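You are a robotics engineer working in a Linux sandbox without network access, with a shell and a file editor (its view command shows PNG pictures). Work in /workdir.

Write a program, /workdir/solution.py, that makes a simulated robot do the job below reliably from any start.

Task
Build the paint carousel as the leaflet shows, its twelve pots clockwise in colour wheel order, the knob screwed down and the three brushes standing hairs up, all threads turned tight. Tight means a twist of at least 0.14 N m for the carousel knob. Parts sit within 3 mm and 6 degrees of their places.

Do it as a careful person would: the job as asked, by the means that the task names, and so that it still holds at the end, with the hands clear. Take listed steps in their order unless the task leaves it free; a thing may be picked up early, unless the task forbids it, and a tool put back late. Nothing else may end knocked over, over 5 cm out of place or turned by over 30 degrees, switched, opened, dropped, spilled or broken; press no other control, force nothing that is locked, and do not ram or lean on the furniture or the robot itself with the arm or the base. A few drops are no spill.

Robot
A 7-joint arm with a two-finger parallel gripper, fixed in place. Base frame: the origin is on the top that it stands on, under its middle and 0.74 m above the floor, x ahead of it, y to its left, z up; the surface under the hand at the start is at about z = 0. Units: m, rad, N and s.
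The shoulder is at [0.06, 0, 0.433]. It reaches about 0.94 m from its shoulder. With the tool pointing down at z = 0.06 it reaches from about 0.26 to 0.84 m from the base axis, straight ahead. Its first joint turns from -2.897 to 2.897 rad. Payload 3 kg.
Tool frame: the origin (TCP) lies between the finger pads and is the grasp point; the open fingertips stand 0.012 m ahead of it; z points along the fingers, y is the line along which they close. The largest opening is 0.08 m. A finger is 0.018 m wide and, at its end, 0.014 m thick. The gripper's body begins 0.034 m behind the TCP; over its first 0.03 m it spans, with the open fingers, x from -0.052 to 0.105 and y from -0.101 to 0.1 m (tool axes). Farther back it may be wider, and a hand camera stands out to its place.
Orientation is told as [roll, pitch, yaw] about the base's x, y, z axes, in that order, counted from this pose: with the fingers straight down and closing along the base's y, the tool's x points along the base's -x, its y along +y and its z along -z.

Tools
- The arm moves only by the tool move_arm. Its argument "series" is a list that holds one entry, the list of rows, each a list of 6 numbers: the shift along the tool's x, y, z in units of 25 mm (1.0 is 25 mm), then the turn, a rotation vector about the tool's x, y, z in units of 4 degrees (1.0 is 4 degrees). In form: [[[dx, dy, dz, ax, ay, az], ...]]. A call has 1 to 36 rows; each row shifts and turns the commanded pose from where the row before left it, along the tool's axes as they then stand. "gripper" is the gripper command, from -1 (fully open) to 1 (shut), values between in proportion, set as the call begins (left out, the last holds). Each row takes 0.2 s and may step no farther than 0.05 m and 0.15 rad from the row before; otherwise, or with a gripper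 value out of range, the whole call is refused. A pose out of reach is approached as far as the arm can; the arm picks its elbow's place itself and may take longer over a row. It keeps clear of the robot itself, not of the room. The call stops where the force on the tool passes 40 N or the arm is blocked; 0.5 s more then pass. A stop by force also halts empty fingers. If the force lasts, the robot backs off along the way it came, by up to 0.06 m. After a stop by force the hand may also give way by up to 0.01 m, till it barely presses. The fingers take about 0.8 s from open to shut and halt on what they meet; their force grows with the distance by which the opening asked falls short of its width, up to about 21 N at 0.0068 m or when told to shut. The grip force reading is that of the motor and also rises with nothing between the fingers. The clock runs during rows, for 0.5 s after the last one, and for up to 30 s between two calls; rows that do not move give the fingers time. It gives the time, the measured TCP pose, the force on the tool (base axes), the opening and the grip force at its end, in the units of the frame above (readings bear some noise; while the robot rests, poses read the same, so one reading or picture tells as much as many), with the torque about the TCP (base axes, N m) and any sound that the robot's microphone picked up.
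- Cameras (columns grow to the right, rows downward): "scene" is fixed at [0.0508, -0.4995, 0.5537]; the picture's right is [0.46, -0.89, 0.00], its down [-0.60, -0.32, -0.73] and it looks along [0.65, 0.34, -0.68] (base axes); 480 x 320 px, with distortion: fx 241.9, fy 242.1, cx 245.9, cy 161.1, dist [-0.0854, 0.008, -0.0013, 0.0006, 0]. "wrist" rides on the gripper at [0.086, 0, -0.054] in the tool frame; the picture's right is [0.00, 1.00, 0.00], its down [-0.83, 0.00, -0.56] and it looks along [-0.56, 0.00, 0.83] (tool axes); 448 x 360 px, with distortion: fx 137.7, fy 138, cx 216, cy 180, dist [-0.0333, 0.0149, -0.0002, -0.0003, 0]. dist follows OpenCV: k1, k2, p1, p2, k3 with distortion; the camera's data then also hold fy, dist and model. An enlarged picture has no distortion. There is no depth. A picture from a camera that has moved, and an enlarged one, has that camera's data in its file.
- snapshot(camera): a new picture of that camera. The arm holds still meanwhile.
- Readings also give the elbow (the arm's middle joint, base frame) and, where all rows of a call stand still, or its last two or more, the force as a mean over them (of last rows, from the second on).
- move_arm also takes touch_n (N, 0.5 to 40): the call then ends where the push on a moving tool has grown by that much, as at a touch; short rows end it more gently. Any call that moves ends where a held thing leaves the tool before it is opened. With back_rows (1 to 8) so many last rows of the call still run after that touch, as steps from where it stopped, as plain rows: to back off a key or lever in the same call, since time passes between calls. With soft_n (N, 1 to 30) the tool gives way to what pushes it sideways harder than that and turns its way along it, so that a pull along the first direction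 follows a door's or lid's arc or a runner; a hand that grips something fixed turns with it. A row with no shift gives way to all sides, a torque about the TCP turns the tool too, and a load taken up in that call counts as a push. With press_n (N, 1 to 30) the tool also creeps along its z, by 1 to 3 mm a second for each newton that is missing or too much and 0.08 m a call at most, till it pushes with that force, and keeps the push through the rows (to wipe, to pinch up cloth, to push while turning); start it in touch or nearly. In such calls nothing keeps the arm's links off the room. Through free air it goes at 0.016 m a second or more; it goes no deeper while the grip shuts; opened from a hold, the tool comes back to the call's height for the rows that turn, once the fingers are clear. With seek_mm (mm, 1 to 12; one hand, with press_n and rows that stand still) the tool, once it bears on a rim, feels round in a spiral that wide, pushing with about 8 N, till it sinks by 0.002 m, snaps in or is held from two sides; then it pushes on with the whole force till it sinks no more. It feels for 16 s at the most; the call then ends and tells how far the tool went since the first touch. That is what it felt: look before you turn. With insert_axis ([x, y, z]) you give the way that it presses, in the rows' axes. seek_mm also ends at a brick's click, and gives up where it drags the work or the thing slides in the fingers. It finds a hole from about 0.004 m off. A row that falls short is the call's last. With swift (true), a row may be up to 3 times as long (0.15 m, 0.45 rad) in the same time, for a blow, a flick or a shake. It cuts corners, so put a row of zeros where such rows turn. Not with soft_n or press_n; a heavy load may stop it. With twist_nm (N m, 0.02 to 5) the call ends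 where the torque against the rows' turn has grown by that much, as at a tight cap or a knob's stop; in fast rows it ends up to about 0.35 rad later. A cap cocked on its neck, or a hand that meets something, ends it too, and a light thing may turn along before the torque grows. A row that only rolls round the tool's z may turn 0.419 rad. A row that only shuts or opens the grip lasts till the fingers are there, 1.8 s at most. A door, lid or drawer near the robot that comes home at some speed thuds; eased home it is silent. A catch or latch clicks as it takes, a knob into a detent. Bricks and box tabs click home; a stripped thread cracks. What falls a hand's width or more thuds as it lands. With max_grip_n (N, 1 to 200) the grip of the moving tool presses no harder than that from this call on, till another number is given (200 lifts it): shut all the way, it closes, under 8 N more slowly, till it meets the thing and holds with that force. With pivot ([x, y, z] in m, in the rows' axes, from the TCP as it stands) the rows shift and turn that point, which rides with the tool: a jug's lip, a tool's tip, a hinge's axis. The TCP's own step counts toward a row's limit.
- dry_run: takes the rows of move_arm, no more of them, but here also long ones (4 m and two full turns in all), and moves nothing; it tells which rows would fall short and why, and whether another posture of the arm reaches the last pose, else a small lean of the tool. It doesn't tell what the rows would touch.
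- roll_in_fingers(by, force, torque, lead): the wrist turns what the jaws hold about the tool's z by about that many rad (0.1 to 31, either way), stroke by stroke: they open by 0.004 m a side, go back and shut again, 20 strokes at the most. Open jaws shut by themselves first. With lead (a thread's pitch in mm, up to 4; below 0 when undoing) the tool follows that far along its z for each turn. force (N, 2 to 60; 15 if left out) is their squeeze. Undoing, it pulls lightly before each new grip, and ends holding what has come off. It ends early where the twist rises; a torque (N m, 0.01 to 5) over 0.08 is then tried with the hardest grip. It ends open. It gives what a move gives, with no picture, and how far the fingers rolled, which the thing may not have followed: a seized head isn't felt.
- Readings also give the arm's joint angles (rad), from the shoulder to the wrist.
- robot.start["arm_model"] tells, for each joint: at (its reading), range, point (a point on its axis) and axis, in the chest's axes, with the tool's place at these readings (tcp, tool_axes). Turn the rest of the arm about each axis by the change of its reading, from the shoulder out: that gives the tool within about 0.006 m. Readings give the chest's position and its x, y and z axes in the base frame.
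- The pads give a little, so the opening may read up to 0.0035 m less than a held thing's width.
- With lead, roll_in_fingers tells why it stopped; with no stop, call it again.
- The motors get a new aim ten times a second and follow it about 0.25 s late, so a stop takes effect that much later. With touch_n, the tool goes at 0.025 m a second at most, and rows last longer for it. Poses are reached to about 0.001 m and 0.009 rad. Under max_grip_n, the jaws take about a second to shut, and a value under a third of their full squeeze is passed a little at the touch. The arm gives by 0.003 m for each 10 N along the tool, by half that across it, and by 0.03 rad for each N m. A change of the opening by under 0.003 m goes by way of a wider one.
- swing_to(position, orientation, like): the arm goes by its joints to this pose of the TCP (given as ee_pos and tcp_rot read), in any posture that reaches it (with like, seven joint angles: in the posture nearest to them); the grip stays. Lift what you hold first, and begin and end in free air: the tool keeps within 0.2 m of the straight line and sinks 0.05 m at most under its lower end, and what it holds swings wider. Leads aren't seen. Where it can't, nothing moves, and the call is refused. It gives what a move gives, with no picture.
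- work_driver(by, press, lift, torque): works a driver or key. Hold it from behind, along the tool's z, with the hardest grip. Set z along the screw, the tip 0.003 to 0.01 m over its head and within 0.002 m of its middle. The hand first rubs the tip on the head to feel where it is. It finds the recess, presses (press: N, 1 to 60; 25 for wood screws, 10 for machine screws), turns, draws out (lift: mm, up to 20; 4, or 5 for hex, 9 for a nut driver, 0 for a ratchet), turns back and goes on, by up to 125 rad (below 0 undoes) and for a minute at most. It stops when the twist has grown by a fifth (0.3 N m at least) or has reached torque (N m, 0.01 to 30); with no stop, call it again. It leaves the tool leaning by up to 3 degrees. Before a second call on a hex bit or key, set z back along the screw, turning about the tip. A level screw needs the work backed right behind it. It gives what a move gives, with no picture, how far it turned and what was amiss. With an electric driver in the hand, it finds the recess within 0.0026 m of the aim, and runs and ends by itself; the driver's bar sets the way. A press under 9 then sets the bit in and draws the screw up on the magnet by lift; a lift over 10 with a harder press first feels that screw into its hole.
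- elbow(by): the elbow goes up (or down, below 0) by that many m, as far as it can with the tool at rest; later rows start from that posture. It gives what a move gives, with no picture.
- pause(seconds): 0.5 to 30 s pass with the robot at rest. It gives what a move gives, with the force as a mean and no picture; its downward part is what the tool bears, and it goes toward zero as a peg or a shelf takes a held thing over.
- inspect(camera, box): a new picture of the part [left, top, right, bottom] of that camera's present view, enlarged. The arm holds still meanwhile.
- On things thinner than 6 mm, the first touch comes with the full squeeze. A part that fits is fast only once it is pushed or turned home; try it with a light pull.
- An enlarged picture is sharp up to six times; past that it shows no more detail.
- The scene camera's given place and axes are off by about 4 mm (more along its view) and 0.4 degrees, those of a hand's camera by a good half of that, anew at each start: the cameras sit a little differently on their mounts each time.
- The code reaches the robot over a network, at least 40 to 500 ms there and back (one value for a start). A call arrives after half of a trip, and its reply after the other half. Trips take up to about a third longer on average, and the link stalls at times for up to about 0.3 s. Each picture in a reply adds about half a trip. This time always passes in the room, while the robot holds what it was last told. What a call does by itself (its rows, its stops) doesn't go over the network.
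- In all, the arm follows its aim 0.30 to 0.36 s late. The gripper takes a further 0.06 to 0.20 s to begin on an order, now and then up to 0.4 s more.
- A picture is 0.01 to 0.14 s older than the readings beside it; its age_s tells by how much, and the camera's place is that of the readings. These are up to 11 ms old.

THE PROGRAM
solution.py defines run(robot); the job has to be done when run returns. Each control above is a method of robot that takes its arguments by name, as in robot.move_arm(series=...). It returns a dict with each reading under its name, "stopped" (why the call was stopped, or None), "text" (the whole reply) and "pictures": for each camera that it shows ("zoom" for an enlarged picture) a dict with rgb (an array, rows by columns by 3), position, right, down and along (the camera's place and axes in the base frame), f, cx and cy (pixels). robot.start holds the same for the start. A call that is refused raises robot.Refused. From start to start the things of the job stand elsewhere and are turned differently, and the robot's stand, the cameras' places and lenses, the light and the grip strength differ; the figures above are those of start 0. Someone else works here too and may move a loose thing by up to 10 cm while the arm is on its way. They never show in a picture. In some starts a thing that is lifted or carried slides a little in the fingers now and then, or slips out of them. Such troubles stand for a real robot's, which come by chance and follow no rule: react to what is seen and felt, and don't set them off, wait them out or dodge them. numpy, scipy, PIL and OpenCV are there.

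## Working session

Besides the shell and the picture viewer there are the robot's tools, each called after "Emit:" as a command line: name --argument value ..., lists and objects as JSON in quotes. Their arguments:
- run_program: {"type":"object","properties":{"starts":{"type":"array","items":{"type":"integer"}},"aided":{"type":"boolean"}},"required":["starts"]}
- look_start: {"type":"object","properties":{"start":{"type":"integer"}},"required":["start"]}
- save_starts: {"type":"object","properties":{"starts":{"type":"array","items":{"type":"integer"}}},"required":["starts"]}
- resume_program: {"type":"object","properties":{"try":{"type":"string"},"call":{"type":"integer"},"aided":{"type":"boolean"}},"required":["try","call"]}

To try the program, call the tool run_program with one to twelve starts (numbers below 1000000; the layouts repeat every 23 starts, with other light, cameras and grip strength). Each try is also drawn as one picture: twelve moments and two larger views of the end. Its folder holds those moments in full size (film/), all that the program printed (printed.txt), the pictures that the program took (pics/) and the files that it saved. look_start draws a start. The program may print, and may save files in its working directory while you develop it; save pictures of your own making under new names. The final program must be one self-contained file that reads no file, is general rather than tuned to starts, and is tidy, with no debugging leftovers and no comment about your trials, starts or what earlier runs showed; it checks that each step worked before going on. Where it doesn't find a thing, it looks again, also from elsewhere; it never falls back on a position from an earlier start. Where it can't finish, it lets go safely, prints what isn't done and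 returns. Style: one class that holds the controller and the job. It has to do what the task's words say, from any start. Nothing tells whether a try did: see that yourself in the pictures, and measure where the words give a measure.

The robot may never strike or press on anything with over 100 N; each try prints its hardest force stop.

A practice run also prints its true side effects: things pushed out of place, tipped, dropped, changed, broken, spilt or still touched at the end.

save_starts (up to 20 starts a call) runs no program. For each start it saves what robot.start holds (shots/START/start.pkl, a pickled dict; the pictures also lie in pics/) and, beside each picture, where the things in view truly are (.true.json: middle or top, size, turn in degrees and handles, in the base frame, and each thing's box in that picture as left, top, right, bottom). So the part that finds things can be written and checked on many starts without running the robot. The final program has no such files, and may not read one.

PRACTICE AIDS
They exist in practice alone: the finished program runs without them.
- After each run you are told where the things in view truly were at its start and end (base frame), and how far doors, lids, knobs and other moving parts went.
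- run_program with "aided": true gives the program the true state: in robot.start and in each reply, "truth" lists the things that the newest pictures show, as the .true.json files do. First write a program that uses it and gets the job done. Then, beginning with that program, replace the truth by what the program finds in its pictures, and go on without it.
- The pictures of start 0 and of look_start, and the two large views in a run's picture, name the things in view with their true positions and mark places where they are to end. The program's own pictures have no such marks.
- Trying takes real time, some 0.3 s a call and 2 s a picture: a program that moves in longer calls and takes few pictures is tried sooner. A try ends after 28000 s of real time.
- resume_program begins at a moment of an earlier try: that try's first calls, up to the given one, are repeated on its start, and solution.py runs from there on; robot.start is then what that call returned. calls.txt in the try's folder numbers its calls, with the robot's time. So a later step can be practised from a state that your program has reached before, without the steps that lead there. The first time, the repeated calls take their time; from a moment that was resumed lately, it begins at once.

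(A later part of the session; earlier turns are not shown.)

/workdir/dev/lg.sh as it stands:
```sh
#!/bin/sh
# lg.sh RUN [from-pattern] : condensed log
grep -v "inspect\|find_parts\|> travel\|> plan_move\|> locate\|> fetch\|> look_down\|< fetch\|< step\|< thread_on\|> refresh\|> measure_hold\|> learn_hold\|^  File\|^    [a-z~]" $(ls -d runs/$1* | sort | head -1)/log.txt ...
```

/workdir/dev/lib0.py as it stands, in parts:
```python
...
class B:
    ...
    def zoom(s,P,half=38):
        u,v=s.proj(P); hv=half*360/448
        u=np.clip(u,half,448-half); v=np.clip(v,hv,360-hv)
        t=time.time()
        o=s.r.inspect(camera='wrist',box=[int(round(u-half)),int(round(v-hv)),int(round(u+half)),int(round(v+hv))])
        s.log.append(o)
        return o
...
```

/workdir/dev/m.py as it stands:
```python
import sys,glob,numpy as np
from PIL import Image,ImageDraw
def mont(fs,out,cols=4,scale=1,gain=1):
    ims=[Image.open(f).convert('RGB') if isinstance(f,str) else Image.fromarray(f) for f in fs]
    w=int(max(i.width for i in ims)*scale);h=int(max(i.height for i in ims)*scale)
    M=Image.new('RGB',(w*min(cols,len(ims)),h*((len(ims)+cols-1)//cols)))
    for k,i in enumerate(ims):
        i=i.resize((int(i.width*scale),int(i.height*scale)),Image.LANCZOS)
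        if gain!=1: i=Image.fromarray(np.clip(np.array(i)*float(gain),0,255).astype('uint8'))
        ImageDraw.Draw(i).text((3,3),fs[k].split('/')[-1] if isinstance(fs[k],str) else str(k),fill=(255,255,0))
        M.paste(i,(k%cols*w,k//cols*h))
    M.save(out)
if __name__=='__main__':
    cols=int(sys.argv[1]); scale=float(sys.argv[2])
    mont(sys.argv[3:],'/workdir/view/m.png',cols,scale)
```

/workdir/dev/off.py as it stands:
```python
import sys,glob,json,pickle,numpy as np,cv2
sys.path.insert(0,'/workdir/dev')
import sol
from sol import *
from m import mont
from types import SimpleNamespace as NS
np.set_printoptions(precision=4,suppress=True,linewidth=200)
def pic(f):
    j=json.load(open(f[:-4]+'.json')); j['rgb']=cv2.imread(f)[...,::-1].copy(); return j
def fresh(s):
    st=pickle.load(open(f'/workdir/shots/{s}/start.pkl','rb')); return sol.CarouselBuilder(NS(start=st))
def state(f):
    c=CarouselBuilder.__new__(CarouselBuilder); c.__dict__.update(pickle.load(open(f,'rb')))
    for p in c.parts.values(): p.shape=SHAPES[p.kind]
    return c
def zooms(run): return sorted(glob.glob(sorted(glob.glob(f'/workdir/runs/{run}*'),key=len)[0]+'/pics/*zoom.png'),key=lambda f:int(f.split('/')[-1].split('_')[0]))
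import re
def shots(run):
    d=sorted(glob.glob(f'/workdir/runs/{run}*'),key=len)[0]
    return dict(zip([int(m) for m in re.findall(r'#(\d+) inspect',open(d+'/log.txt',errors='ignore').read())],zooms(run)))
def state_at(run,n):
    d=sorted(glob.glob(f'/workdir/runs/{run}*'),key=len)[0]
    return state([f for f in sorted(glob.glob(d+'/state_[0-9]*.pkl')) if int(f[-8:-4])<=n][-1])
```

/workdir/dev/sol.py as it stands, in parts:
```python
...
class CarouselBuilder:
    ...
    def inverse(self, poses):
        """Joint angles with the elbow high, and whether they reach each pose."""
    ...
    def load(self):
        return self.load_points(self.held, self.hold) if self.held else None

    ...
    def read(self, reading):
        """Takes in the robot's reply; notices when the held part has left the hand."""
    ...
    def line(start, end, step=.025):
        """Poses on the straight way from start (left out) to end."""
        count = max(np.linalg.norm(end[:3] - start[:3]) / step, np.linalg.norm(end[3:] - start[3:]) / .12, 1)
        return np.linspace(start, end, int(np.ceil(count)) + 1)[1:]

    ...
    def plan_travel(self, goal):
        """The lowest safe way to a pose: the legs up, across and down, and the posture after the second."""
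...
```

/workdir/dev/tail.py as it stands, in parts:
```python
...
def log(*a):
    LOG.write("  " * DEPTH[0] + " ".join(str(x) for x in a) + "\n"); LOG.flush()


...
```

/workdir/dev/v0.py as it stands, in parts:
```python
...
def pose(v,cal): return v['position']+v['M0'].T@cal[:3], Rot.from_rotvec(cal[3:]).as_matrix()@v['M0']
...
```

View /workdir/view/m.png

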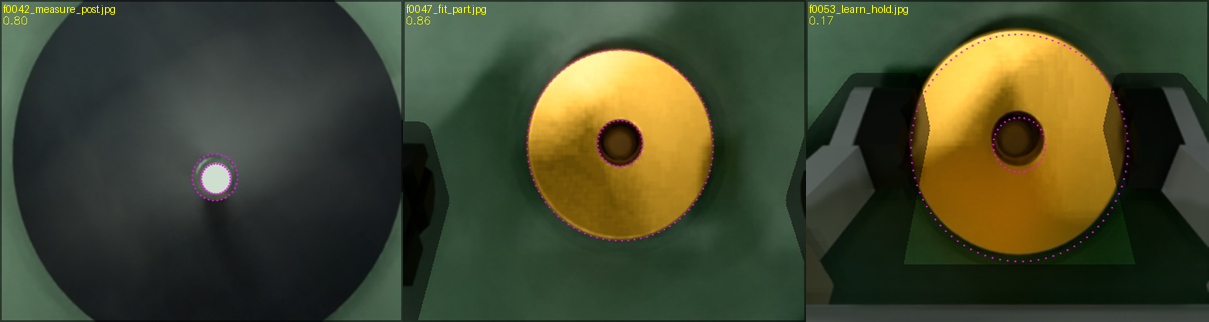

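```bash
cd /workdir; sh dev/lg.sh 035_start28 "> step washer" 330 | grep -v "leads_up\|holds" | sed -n 12,50p; grep -a "< locate washer" runs/035_start28/log.txt | cut -c1-250; grep -a "< locate block" runs/035_start28/log.txt | cut -c1-250;  python -c "
import json
for n in ['019','020','021','022','023','024','025','026','027','028']:
    import glob
    for f in glob.glob('runs/035_start28/pics/%s*zoom.json'%n):
        j=json.load(open(f)); print(f,j.get('age_s'),j['position'],j['along'])
"
```

```text
> take washer [7] fn
< plan_move plan([0.25   0.1181 0.0185 0.7135 0.72  ] cost 0.28 z 0.012 tilt 0.00 n1/1)  cpu 1.8
#43 t=64 rows=3 {gripper:-0.7000} [0.2246, 0.2992, 0.2181] F [-0.21, 0.26, 0.24] w 0.068 0.0  
#44 t=69 rows=19 {} [0.2498, 0.1194, 0.1418] F [0.7, 0.5, -0.1] w 0.068 0.0  
#45 t=71 rows=4 {} [0.2506, 0.1187, 0.0827] F [-0.5, -0.3, -0.6] w 0.068 0.0  
> follow_moves
< follow_moves False  
> measure_part washer
fit fit_part [-0.     -0.0003 -0.      0.      0.      0.    ] support 0.86
< locate washer@[0.2488 0.1179] z0.0120 t0.00 f-0.28 s0.86  TRUE@47 {'centre': [0.247, 0.118, 0.014], 'yaw': 21.0, 'tilt': 0, 'foot_top_z': [0.012, 0.017]} 
#48 t=73 rows=2 {} [0.2474, 0.1178, 0.0836] F [0.3, 0.5, -1.0] w 0.068 0.0  
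#49 t=74 rows=2 {} [0.249, 0.1173, 0.0834] F [0.1, -0.1, 0.3] w 0.068 0.1  
#50 t=78 rows=8 {touch_n:4.0000} [0.2481, 0.1169, 0.0177] F [0.0, 1.1, -0.4] w 0.068 0.0  
#51 t=80 rows=2 {} [0.2483, 0.1182, 0.0188] F [0.2, 0.1, -1.2] w 0.068 0.0  
#52 t=82 rows=3 {gripper:1.0000} [0.2483, 0.1181, 0.0187] F [0.06, 0.21, 0.05] w 0.0511 37.2  
fit learn_hold [ 0.0004 -0.0003  0.0067  0.721 ] support 0.17
! learn_hold RuntimeError('the washer does not sit properly in the hand')
! take RuntimeError('the washer does not sit properly in the hand')
! mount RuntimeError('the washer does not sit properly in the hand')
! step RuntimeError('the washer does not sit properly in the hand')
> recover
#54 t=84 rows=4 {} [0.2496, 0.1176, 0.0853] F [-1.1, -0.8, -1.0] w 0.0512 37.2  
> put_down [6]
> bring fn
#55 t=85 rows=3 {} [0.2484, 0.1178, 0.113] F [-0.6, 0.2, -1.0] w 0.0512 36.8  
#56 t=88 rows=9 {} [0.3635, -0.0, 0.1158] F [0.1, -0.1, -1.6] w 0.0514 36.8  
#57 t=90 rows=3 {} [0.3642, 0.0004, 0.0836] F [-0.3, 0.3, -0.7] w 0.0514 37.3  
! measure_hold AttributeError("'types.SimpleNamespace' object has no attribute 'outline'")
! bring AttributeError("'types.SimpleNamespace' object has no attribute 'outline'")
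! put_down AttributeError("'types.SimpleNamespace' object has no attribute 'outline'")
! recover AttributeError("'types.SimpleNamespace' object has no attribute 'outline'")
! build AttributeError("'types.SimpleNamespace' object has no attribute 'outline'")
Traceback (most recent call last):
~~~~~~~~~~~~~~~~~^^
^^^^^^^^^^^^^^^^^
AttributeError: 'types.SimpleNamespace' object has no attribute 'outline'

cpu total 7
        < locate washer@[0.2493 0.1202] z0.0120 t0.00 f-2.84 s0.84  TRUE@21 {'centre': [0.247, 0.118, 0.014], 'size': [0.052, 0.052, 0.005], 'yaw': 21.0, 'tilt': 0, 'foot_top_z': [0.012, 0.017]} 
        < locate washer@[0.25   0.1181] z0.0120 t0.00 f-2.92 s0.83  TRUE@37 {'centre': [0.247, 0.118, 0.014], 'size': [0.052, 0.052, 0.005], 'yaw': 21.0, 'tilt': 0, 'foot_top_z': [0.012, 0.017]} 
          < locate washer@[0.2488 0.1179] z0.0120 t0.00 f-0.28 s0.86  TRUE@47 {'centre': [0.247, 0.118, 0.014], 'size': [0.052, 0.052, 0.005], 'yaw': 21.0, 'tilt': 0, 'foot_top_z': [0.012, 0.017]} 
        < locate block@[0.4199 0.1366] z0.0000 t0.00 f2.57 s0.92  
        < locate block@[0.4222 0.1352] z0.0000 t0.00 f2.71 s0.73  
        < locate block@[0.4204 0.1364] z0.0000 t0.00 f-2.84 s0.86  
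        < locate block@[0.4183 0.1365] z0.0000 t0.00 f-2.39 s0.80  
        < locate block@[0.4173 0.1347] z0.0000 t0.00 f-2.99 s0.89  
        < locate block@[0.4184 0.1321] z0.0000 t0.00 f-0.94 s0.74  
        < locate block@[0.4183 0.132 ] z0.0000 t0.00 f-2.34 s0.86  
        < locate block@[0.4209 0.134 ] z0.0000 t0.00 f2.52 s0.93  
runs/035_start28/pics/019_zoom.json 0.03 [0.1343, 0.3294, 0.5623] [0.1084, 0.4919, -0.8639]
runs/035_start28/pics/022_zoom.json 0.047 [-0.0149, 0.3297, 0.562] [-0.1097, 0.476, -0.8725]
runs/035_start28/pics/023_zoom.json 0.047 [-0.0148, 0.3297, 0.5621] [-0.1095, 0.476, -0.8725]
runs/035_start28/pics/024_zoom.json 0.017 [-0.0148, 0.3297, 0.5621] [-0.1095, 0.476, -0.8725]
runs/035_start28/pics/028_zoom.json 0.03 [0.3794, 0.2283, 0.271] [0.238, -0.5113, -0.8258]
```

```bash
cd /workdir; cat > dev/a18.py <<'E'
import re,glob,numpy as np,sys
np.set_printoptions(precision=1,suppress=True,linewidth=200)
for d in sorted(glob.glob('/workdir/runs/03[3-5]_start*')):
    try: L=open(d+'/log.txt',errors='ignore').read().split('\n')
    except: continue
    out=[];pose=None
    for i,l in enumerate(L):
        m=re.search(r'< plan_move plan\(\[([^\]]*)\]',l)
        if m: pose=np.array([float(t) for t in m.group(1).split()])
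        if '> measure_part' in l:
            for l2 in L[i:i+8]:
                m=re.search(r"< locate (\w+)@\[([^\]]*)\].*TRUE@(\d+) \{'centre': \[([^\]]*)\]",l2)
                if m and 'brush' not in l2:
                    e=np.array([float(t) for t in m.group(2).split()]); t=np.array([float(t) for t in m.group(4).split(',')])[:2]
                    h=np.array([np.cos(pose[3]),np.sin(pose[3])])
                    err=(e-t)*1e3
                    lh=next((x for x in L[i:i+30] if 'fit learn_hold' in x),'')
                    out.append('  %-9s at %s lean %.2f yaw %.2f err %s along %.1f across %.1f  %s'%(m.group(1),t.round(2).tolist(),pose[4],pose[3],err,err@h,err@[-h[1],h[0]],lh.strip()[15:]))
                    break
    print(d); print('\n'.join(out[:7]))
E
python dev/a18.py
```

```text
/workdir/runs/033_start34

/workdir/runs/034_start35

/workdir/runs/034_start37

/workdir/runs/035_start28
  washer    at [0.25, 0.12] lean 0.72 yaw 0.71 err [ 1.8 -0.1] along 1.3 across -1.3  [ 0.0004 -0.0003  0.0067  0.721 ] support 0.17
/workdir/runs/035_start30
  washer    at [0.46, 0.35] lean 0.72 yaw 1.05 err [0.  0.4] along 0.3 across 0.2  [ 0.0008 -0.0002  0.0064  0.721 ] support 0.78
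  yellow    at [0.45, 0.03] lean 0.00 yaw -0.98 err [0.5 0.6] along -0.2 across 0.7  [ 0.0001 -0.0002  0.0376 -0.002 ] support 0.91
  blue      at [0.44, 0.19] lean 0.00 yaw -0.43 err [0.7 0.2] along 0.6 across 0.5  [ 0.0016 -0.0002  0.0386  0.    ] support 0.85
  violet    at [0.6, 0.02] lean 0.00 yaw -0.77 err [1.  1.1] along -0.1 across 1.5  [ 0.0008 -0.0002  0.0379 -0.005 ] support 0.80
  turntable at [0.75, 0.46] lean 0.85 yaw 3.18 err [0.7 0.6] along -0.7 across -0.6  [-0.0007 -0.0003  0.0362  0.846 ] support 0.78
  sleeve    at [0.56, 0.31] lean 0.45 yaw 1.31 err [0.6 0.4] along 0.5 across -0.5  [ 0.0012 -0.0003  0.0169  0.45  ] support 0.89
/workdir/runs/035_start32
  washer    at [0.17, 0.13] lean 0.72 yaw -0.21 err [ 0.8 -0.5] along 0.9 across -0.3  [0.0017 0.     0.0064 0.724 ] support 0.59
  orange    at [0.31, 0.46] lean 0.00 yaw 1.67 err [ 0.6 -0.8] along -0.9 across -0.5  [ 0.0004 -0.0001  0.0378  0.004 ] support 0.71
  yellow    at [0.4, 0.39] lean 0.00 yaw 1.27 err [ 0.4 -0.6] along -0.5 across -0.6  [ 0.0008 -0.0001  0.0382 -0.005 ] support 0.57
  green     at [0.42, 0.32] lean 0.00 yaw 1.14 err [-0.1 -0.5] along -0.5 across -0.1  [ 0.0001  0.0001  0.0377 -0.002 ] support 0.55
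  sleeve    at [0.21, 0.2] lean -0.25 yaw 3.79 err [ 0.1 -0.2] along 0.0 across 0.2  [ 0.0011  0.      0.0168 -0.251 ] support 0.59
  turntable at [-0.04, 0.32] lean 0.85 yaw 1.96 err [ 1.1 -1.8] along -2.1 across -0.3  [-0.0008  0.0001  0.0362  0.852 ] support 0.48
  sleeve    at [-0.08, 0.58] lean 0.45 yaw 3.09 err [ 0.9 -0.9] along -0.9 across 0.9  [-0.0006 -0.      0.0171  0.454 ] support 0.87
/workdir/runs/035_start34
  washer    at [0.2, 0.54] lean 0.72 yaw 1.31 err [1.2 0.5] along 0.8 across -1.0  [0.0006 0.     0.0066 0.719 ] support 0.82
  orange    at [0.17, 0.25] lean 0.25 yaw 1.66 err [ 1.  -0.6] along -0.7 across -0.9  [ 0.0007 -0.0001  0.0378  0.248 ] support 0.91
  sleeve    at [0.18, 0.44] lean 0.00 yaw 1.37 err [0.4 0.7] along 0.8 across -0.3  [-0.0001 -0.      0.0162  0.006 ] support 0.57
  turntable at [0.23, 0.77] lean 0.85 yaw 3.52 err [1.3 0.5] along -1.4 across 0.0  [-0.0008 -0.0001  0.0361  0.857 ] support 0.83
  sleeve    at [-0.02, 0.65] lean 0.45 yaw 1.68 err [ 0.7 -0.2] along -0.3 across -0.7  [0.0001 0.     0.0173 0.45  ] support 0.96
  block     at [0.09, 0.54] lean 0.72 yaw 1.50 err [ 1.  -0.2] along -0.1 across -1.0  [ 0.0006 -0.      0.03    0.726 ] support 1.00
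/workdir/runs/035_start36
  washer    at [0.17, 0.16] lean 0.72 yaw 0.41 err [1.  1.2] along 1.4 across 0.7  [ 0.0016 -0.      0.0057  0.717 ] support 0.77
  lime      at [0.26, 0.44] lean 0.00 yaw 1.11 err [0.3 0.2] along 0.3 across -0.2  [ 0.001  -0.0003  0.0386  0.001 ] support 0.96
  green     at [0.41, 0.33] lean 0.00 yaw 1.62 err [0.3 1.2] along 1.2 across -0.4  [ 0.0016  0.      0.0384 -0.003 ] support 0.87
  sleeve    at [0.15, 0.35] lean 0.00 yaw 3.05 err [0.1 0.8] along -0.0 across -0.8  [ 0.0004 -0.      0.0164 -0.002 ] support 0.76
  turntable at [-0.02, 0.35] lean 0.85 yaw 1.77 err [0.7 0.3] along 0.2 across -0.7  [ 0.001 -0.     0.036  0.849] support 0.74
  sleeve    at [-0.05, 0.58] lean 0.45 yaw 3.13 err [0.2 0.9] along -0.2 across -0.9  [ 0.0009 -0.0001  0.0174  0.445 ] support 0.94
/workdir/runs/035_start39
  washer    at [0.2, 0.5] lean 0.72 yaw 2.25 err [-0.1 -1.4] along -1.0 across 1.0  [0.0005 0.0002 0.0067 0.728 ] support 0.89
  lime      at [0.2, 0.39] lean 0.00 yaw 1.21 err [ 0.4 -1. ] along -0.8 across -0.7  [ 0.0002 -0.0001  0.0379  0.    ] support 0.99
  turntable at [0.26, 0.78] lean 0.85 yaw 3.66 err [-0.1 -0.5] along 0.3 across 0.4  [0.0008 0.     0.0363 0.848 ] support 0.85
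  sleeve    at [0.07, 0.41] lean 0.45 yaw 1.96 err [ 0.1 -0.9] along -0.9 across 0.2  [-0.0007  0.0001  0.0179  0.45  ] support 0.96
/workdir/runs/035_start43
  washer    at [0.17, 0.17] lean 0.72 yaw 0.52 err [0.1 0.1] along 0.1 across 0.0  [0.0006 0.     0.0063 0.726 ] support 0.81
  coral     at [0.4, 0.34] lean 0.00 yaw 0.76 err [ 0.1 -0.4] along -0.2 across -0.4  [-0.0001 -0.0002  0.0379  0.002 ] support 0.65
  sleeve    at [0.34, 0.26] lean 0.25 yaw 1.87 err [-0.7 -1.2] along -0.9 across 1.0  [ 0.0002 -0.      0.0166  0.252 ] support 0.57
  turntable at [-0.1, 0.33] lean 0.85 yaw 1.82 err [ 0.  -1.5] along -1.5 across 0.4  [-0.0004 -0.      0.0356  0.846 ] support 0.60
  sleeve    at [0.58, 0.02] lean 0.45 yaw 0.11 err [-0.5 -0.3] along -0.5 across -0.2  [ 0.0011 -0.      0.0172  0.449 ] support 0.66
/workdir/runs/035_start45
  washer    at [0.32, 0.49] lean 0.72 yaw 2.63 err [-0.8  0.3] along 0.8 across 0.1  [0.0014 0.0004 0.0064 0.719 ] support 0.84
  blue      at [0.34, 0.14] lean 0.00 yaw 0.20 err [-0.4 -0.3] along -0.5 across -0.2  [-0.0002  0.0002  0.0381  0.005 ] support 0.94
  violet    at [0.27, 0.23] lean 0.00 yaw 0.65 err [-0.6 -0.6] along -0.8 across -0.1  [0.0004 0.0002 0.0381 0.002 ] support 0.76
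  sleeve    at [0.23, 0.28] lean 0.00 yaw 2.24 err [-0.8  0.7] along 1.0 across 0.2  [ 0.0013  0.0004  0.0155 -0.003 ] support 0.55
  turntable at [0.31, 0.68] lean 0.85 yaw 2.77 err [-0.4  0.5] along 0.6 across -0.3  [0.001  0.0004 0.036  0.848 ] support 0.70
  sleeve    at [0.06, 0.65] lean 0.45 yaw 1.73 err [-0.9  0.4] along 0.5 across 0.8  [0.0005 0.0005 0.0181 0.447 ] support 0.98
```

```bash
cd /workdir; for s in 39 34; do sh dev/lg.sh 035_start$s "> step knob" 230 | grep -v "leads_up\|holds" | grep "knob\|hold\|plan_move" | head -24; echo; done
```

```text
> step knob loose
> mount knob
> place_for knob
> take knob [14] fn
< plan_move plan([0.072  0.308  0.0155 5.0051 0.    ] cost 0.94 z 0.000 tilt 0.00 n1/1)  
> measure_part knob
< locate knob@[0.0716 0.3073] z0.0000 t0.00 f2.95 s0.95  
fit learn_hold [ 0.0018  0.0001  0.0154 -0.    ] support 0.92
< learn_hold  hold([0.0018 0.0001 0.0154] -0.000) 
fit measure_hold [ 0.0018  0.0001  0.0154 -0.    ] support 0.98
< measure_hold False hold([0.0018 0.0001 0.0154] -0.000) 
> sits knob [0.052 0.348] 0.0000 0.0080
< locate knob@[0.0525 0.3463] z0.0000 t0.00 f-1.23 s0.90  
> step knob loose
> mount knob
> place_for knob
> take knob [14] fn
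< plan_move plan([0.052  0.348  0.0155 4.5434 0.    ] cost 0.04 z 0.000 tilt 0.00 n1/1)  
> measure_part knob
< locate knob@[0.0525 0.3463] z0.0000 t0.00 f-0.95 s0.90  
fit learn_hold [ 0.0016  0.      0.0156 -0.    ] support 0.83
< learn_hold  hold([0.0016 0.     0.0156] -0.000) 
fit measure_hold [ 0.0016  0.      0.0156 -0.    ] support 0.97
< measure_hold False hold([0.0016 0.     0.0156] -0.000) 

> step knob loose
> mount knob
> place_for knob
> take knob [14] fn
< plan_move plan([0.4    0.632  0.0155 1.0598 0.    ] cost 0.00 z 0.000 tilt 0.00 n1/1)  
> measure_part knob
< locate knob@[0.4016 0.6327] z0.0000 t0.00 f-2.67 s0.96  
fit learn_hold [ 0.0019 -0.0001  0.0156 -0.001 ] support 0.98
< learn_hold  hold([ 0.0019 -0.0001  0.0156] -0.001) 
fit measure_hold [ 0.0018 -0.0001  0.0156 -0.001 ] support 0.96
< measure_hold False hold([ 0.0019 -0.0001  0.0156] -0.001) 
> sits knob [0.36  0.652] 0.0000 0.0080
< locate knob@[0.3613 0.6528] z0.0000 t0.00 f1.56 s0.90  
> step knob loose
> mount knob
> place_for knob
> take knob [14] fn
< plan_move plan([0.36   0.652  0.0155 1.1222 0.    ] cost 0.00 z 0.000 tilt 0.00 n1/1)  
> measure_part knob
< locate knob@[0.3614 0.6527] z0.0000 t0.00 f2.90 s0.95  
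fit learn_hold [ 0.001  -0.      0.0155 -0.007 ] support 0.92
< learn_hold  hold([ 0.001  -0.      0.0155] -0.007) 
fit measure_hold [ 0.001  -0.      0.0155 -0.007 ] support 0.95
< measure_hold False hold([ 0.001  -0.      0.0155] -0.007) 
```

```bash
cd /workdir; grep -a -n "STOP" runs/035_start45/log.txt | grep -a -v "changed" | cut -c1-260 | tail -5; n=$(grep -a -n "STOP" runs/035_start45/log.txt | grep -a "passed\|40" | grep -a -v changed | tail -1 | cut -d: -f1); echo $n; sed -n "$((n-22)),$((n+8))p" runs/035_start45/log.txt | cut -c1-230; ls runs/035_start45/state*
```

```text
1382:        #280 roll_in_fingers t=622 rows= {by:15,force:30,torque:0.1900,lead:1.2500} [0.393, 0.2932, 0.1524] F [-0.03, 0.26, 0.0] T [0.01, -0.01, 0.01] w 0.037 0.0 STOP the twist at the wrist rose to the torque asked for {'fingers rolled': 7.714, 'strokes'
1862:              #409 move_arm t=840 rows=7 {} [0.3897, 0.2885, 0.2374] F [0.3, -0.3, 30.6] T [0.67, 0.15, 0.08] w 0.0264 0.1 STOP stopped in row 6: the force on the tool passed its limit at  {'stops so far': '1, the hardest at 58 N', 'stopped in row 6': 'th
1862
      > release plan([ 0.3763  0.3052  0.2021  3.892  -0.7322] cost 0.07 z 0.100 tilt 0.00 n3/1) 0.1000 mounted
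        #403 move_arm t=828 rows=3 {gripper:0.3500} [0.3779, 0.3058, 0.2071] F [-0.03, 0.17, 0.02] T [-0.03, -0.05, 0.0] w 0.0262 0.0  
        #404 move_arm t=830 rows=4 {} [0.378, 0.3057, 0.2194] F [0.1, -0.3, 0.1] T [-0.04, 0.01, 0.02] w 0.0262 0.0  
        #405 move_arm t=832 rows=5 {} [0.3775, 0.3054, 0.2971] F [-0.4, 0.0, -0.2] T [-0.03, 0.01, -0.01] w 0.0262 0.0  
      > sits brush 1 [0.3777 0.3067] 0.1000
        > look_down [0.3777 0.3067] 0.4030 0 0.1200 None
          > travel [0.3994 0.3328 0.349  4.0178 0.    ]
            #406 move_arm t=834 rows=8 {} [0.3997, 0.3327, 0.3494] F [-0.6, -0.2, 0.0] T [-0.01, 0.02, -0.03] w 0.0262 0.1  
        #407 inspect [178, 159, 253, 219]
        > locate [view] [brush 1] 0.0160
          fit fit_part [ 0.0005  0.0002  0.     -0.     -0.     -0.    ] support 0.43
        < locate brush 1@[0.383  0.3052] z0.1000 t0.00 f2.73 s0.43  
      < sits True  
    < mount   cpu 2.7
  < step   cpu 2.7
  > step brush 2 loose
    > mount brush 2
      > place_for brush 2
        > read_block
          > look_down [0.3923 0.2937] 0.3000
            > travel [0.3504 0.2476 0.2198 3.9738 0.35  ]
              #408 move_arm t=837 rows=7 {} [0.3504, 0.2485, 0.2634] F [0.0, 1.0, 0.4] T [-0.04, 0.02, 0.09] w 0.0262 0.1  
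              #409 move_arm t=840 rows=7 {} [0.3897, 0.2885, 0.2374] F [0.3, -0.3, 30.6] T [0.67, 0.15, 0.08] w 0.0264 0.1 STOP stopped in row 6: the force on the tool passed its limit at  {'stops so far': '1, the hardest at 58 N'
            ! travel RuntimeError('the arm was held up')
          ! look_down RuntimeError('the arm was held up')
        ! read_block RuntimeError('the arm was held up')
      ! place_for RuntimeError('the arm was held up')
    ! mount RuntimeError('the arm was held up')
  ! step RuntimeError('the arm was held up')
  > recover
    > measure_post
runs/035_start45/state_0000.pkl
runs/035_start45/state_0039.pkl
runs/035_start45/state_0066.pkl
runs/035_start45/state_0188.pkl
runs/035_start45/state_0221.pkl
runs/035_start45/state_0249.pkl
runs/035_start45/state_0296.pkl
runs/035_start45/state_0361.pkl
runs/035_start45/state_0370.pkl
runs/035_start45/state_0407.pkl
runs/035_start45/state_0419.pkl
runs/035_start45/state_0433.pkl
runs/035_start45/state_0445.pkl
runs/035_start45/state_0455.pkl
runs/035_start45/state_0463.pkl
runs/035_start45/state_0473.pkl
runs/035_start45/state_0481.pkl
runs/035_start45/state_0493.pkl
runs/035_start45/state_0503.pkl
runs/035_start45/state_0511.pkl
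runs/035_start45/state_0522.pkl
```

```bash
cd /workdir/dev; cat > a19.py <<'E'
from off import *
c=state('/workdir/runs/035_start45/state_0407.pkl')
print(c.pose, c.model['range'])
legs,post=c.plan_travel(np.array([0.3504,0.2476,0.2198,3.9738,0.35]))
for l in legs: print(l)
P=c.line(np.array([0.3504,0.2476,0.3,3.9738,0.35]),np.array([0.3504,0.2476,0.2,3.9738,0.35]),.01)
j,r=c.inverse(P); print(np.c_[P[:,2],j,r])
E
python a19.py
```

```text
[ 0.3997  0.3327  0.3494  4.0172 -0.002 ] [[-2.8623  2.8623]
 [-1.7279  1.7279]
 [-2.8623  2.8623]
 [ 0.1047  3.0369]
 [-2.8623  2.8623]
 [-0.576   3.1241]
 [-3.6477  2.0769]]
[[ 0.3997  0.3327  0.3494  4.0172 -0.002 ]]
[[0.3922 0.318  0.3353 4.01   0.0567]
 [0.3844 0.3034 0.3211 4.0027 0.1153]
 [0.3763 0.2891 0.307  3.9955 0.174 ]
 [0.368  0.2751 0.2928 3.9883 0.2327]
 [0.3593 0.2612 0.2787 3.981  0.2913]
 [0.3504 0.2476 0.2645 3.9738 0.35  ]]
[[0.4508 0.3332 0.2422 3.9738 0.35  ]
 [0.3504 0.2476 0.2198 3.9738 0.35  ]]
[[ 0.29    0.747  -0.3155 -0.0071  2.9769  0.2257  0.1318 -3.4524  0.    ]
 [ 0.28    0.7635 -0.2738 -0.0099  2.9769  0.2749  0.0896 -3.4897  0.    ]
 [ 0.27    0.7899 -0.2301 -0.0162  2.9769  0.3487  0.0482 -3.5457  1.    ]
 [ 0.26    0.8613 -0.186  -0.0735  2.9727  0.4029  0.0052 -3.5877  1.    ]
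 [ 0.25    1.0157 -0.1452 -0.23    2.9711  0.3979 -0.0409 -3.5877  0.    ]
 [ 0.24    1.2815 -0.1095 -0.4991  2.9683  0.3907 -0.0867 -3.5877  0.    ]
 [ 0.23    0.5144  0.003  -0.0762  2.8835 -1.0281 -0.1517 -2.4896  0.    ]
 [ 0.22    0.4956  0.0199  0.0078  2.9294 -0.6712 -0.1785 -2.7883  1.    ]
 [ 0.21    0.5542  0.0569  0.0078  2.9473 -0.4296 -0.2203 -2.9757  1.    ]
 [ 0.2     0.5846  0.1014  0.0058  2.9467 -0.3227 -0.2599 -3.0568  1.    ]]
```

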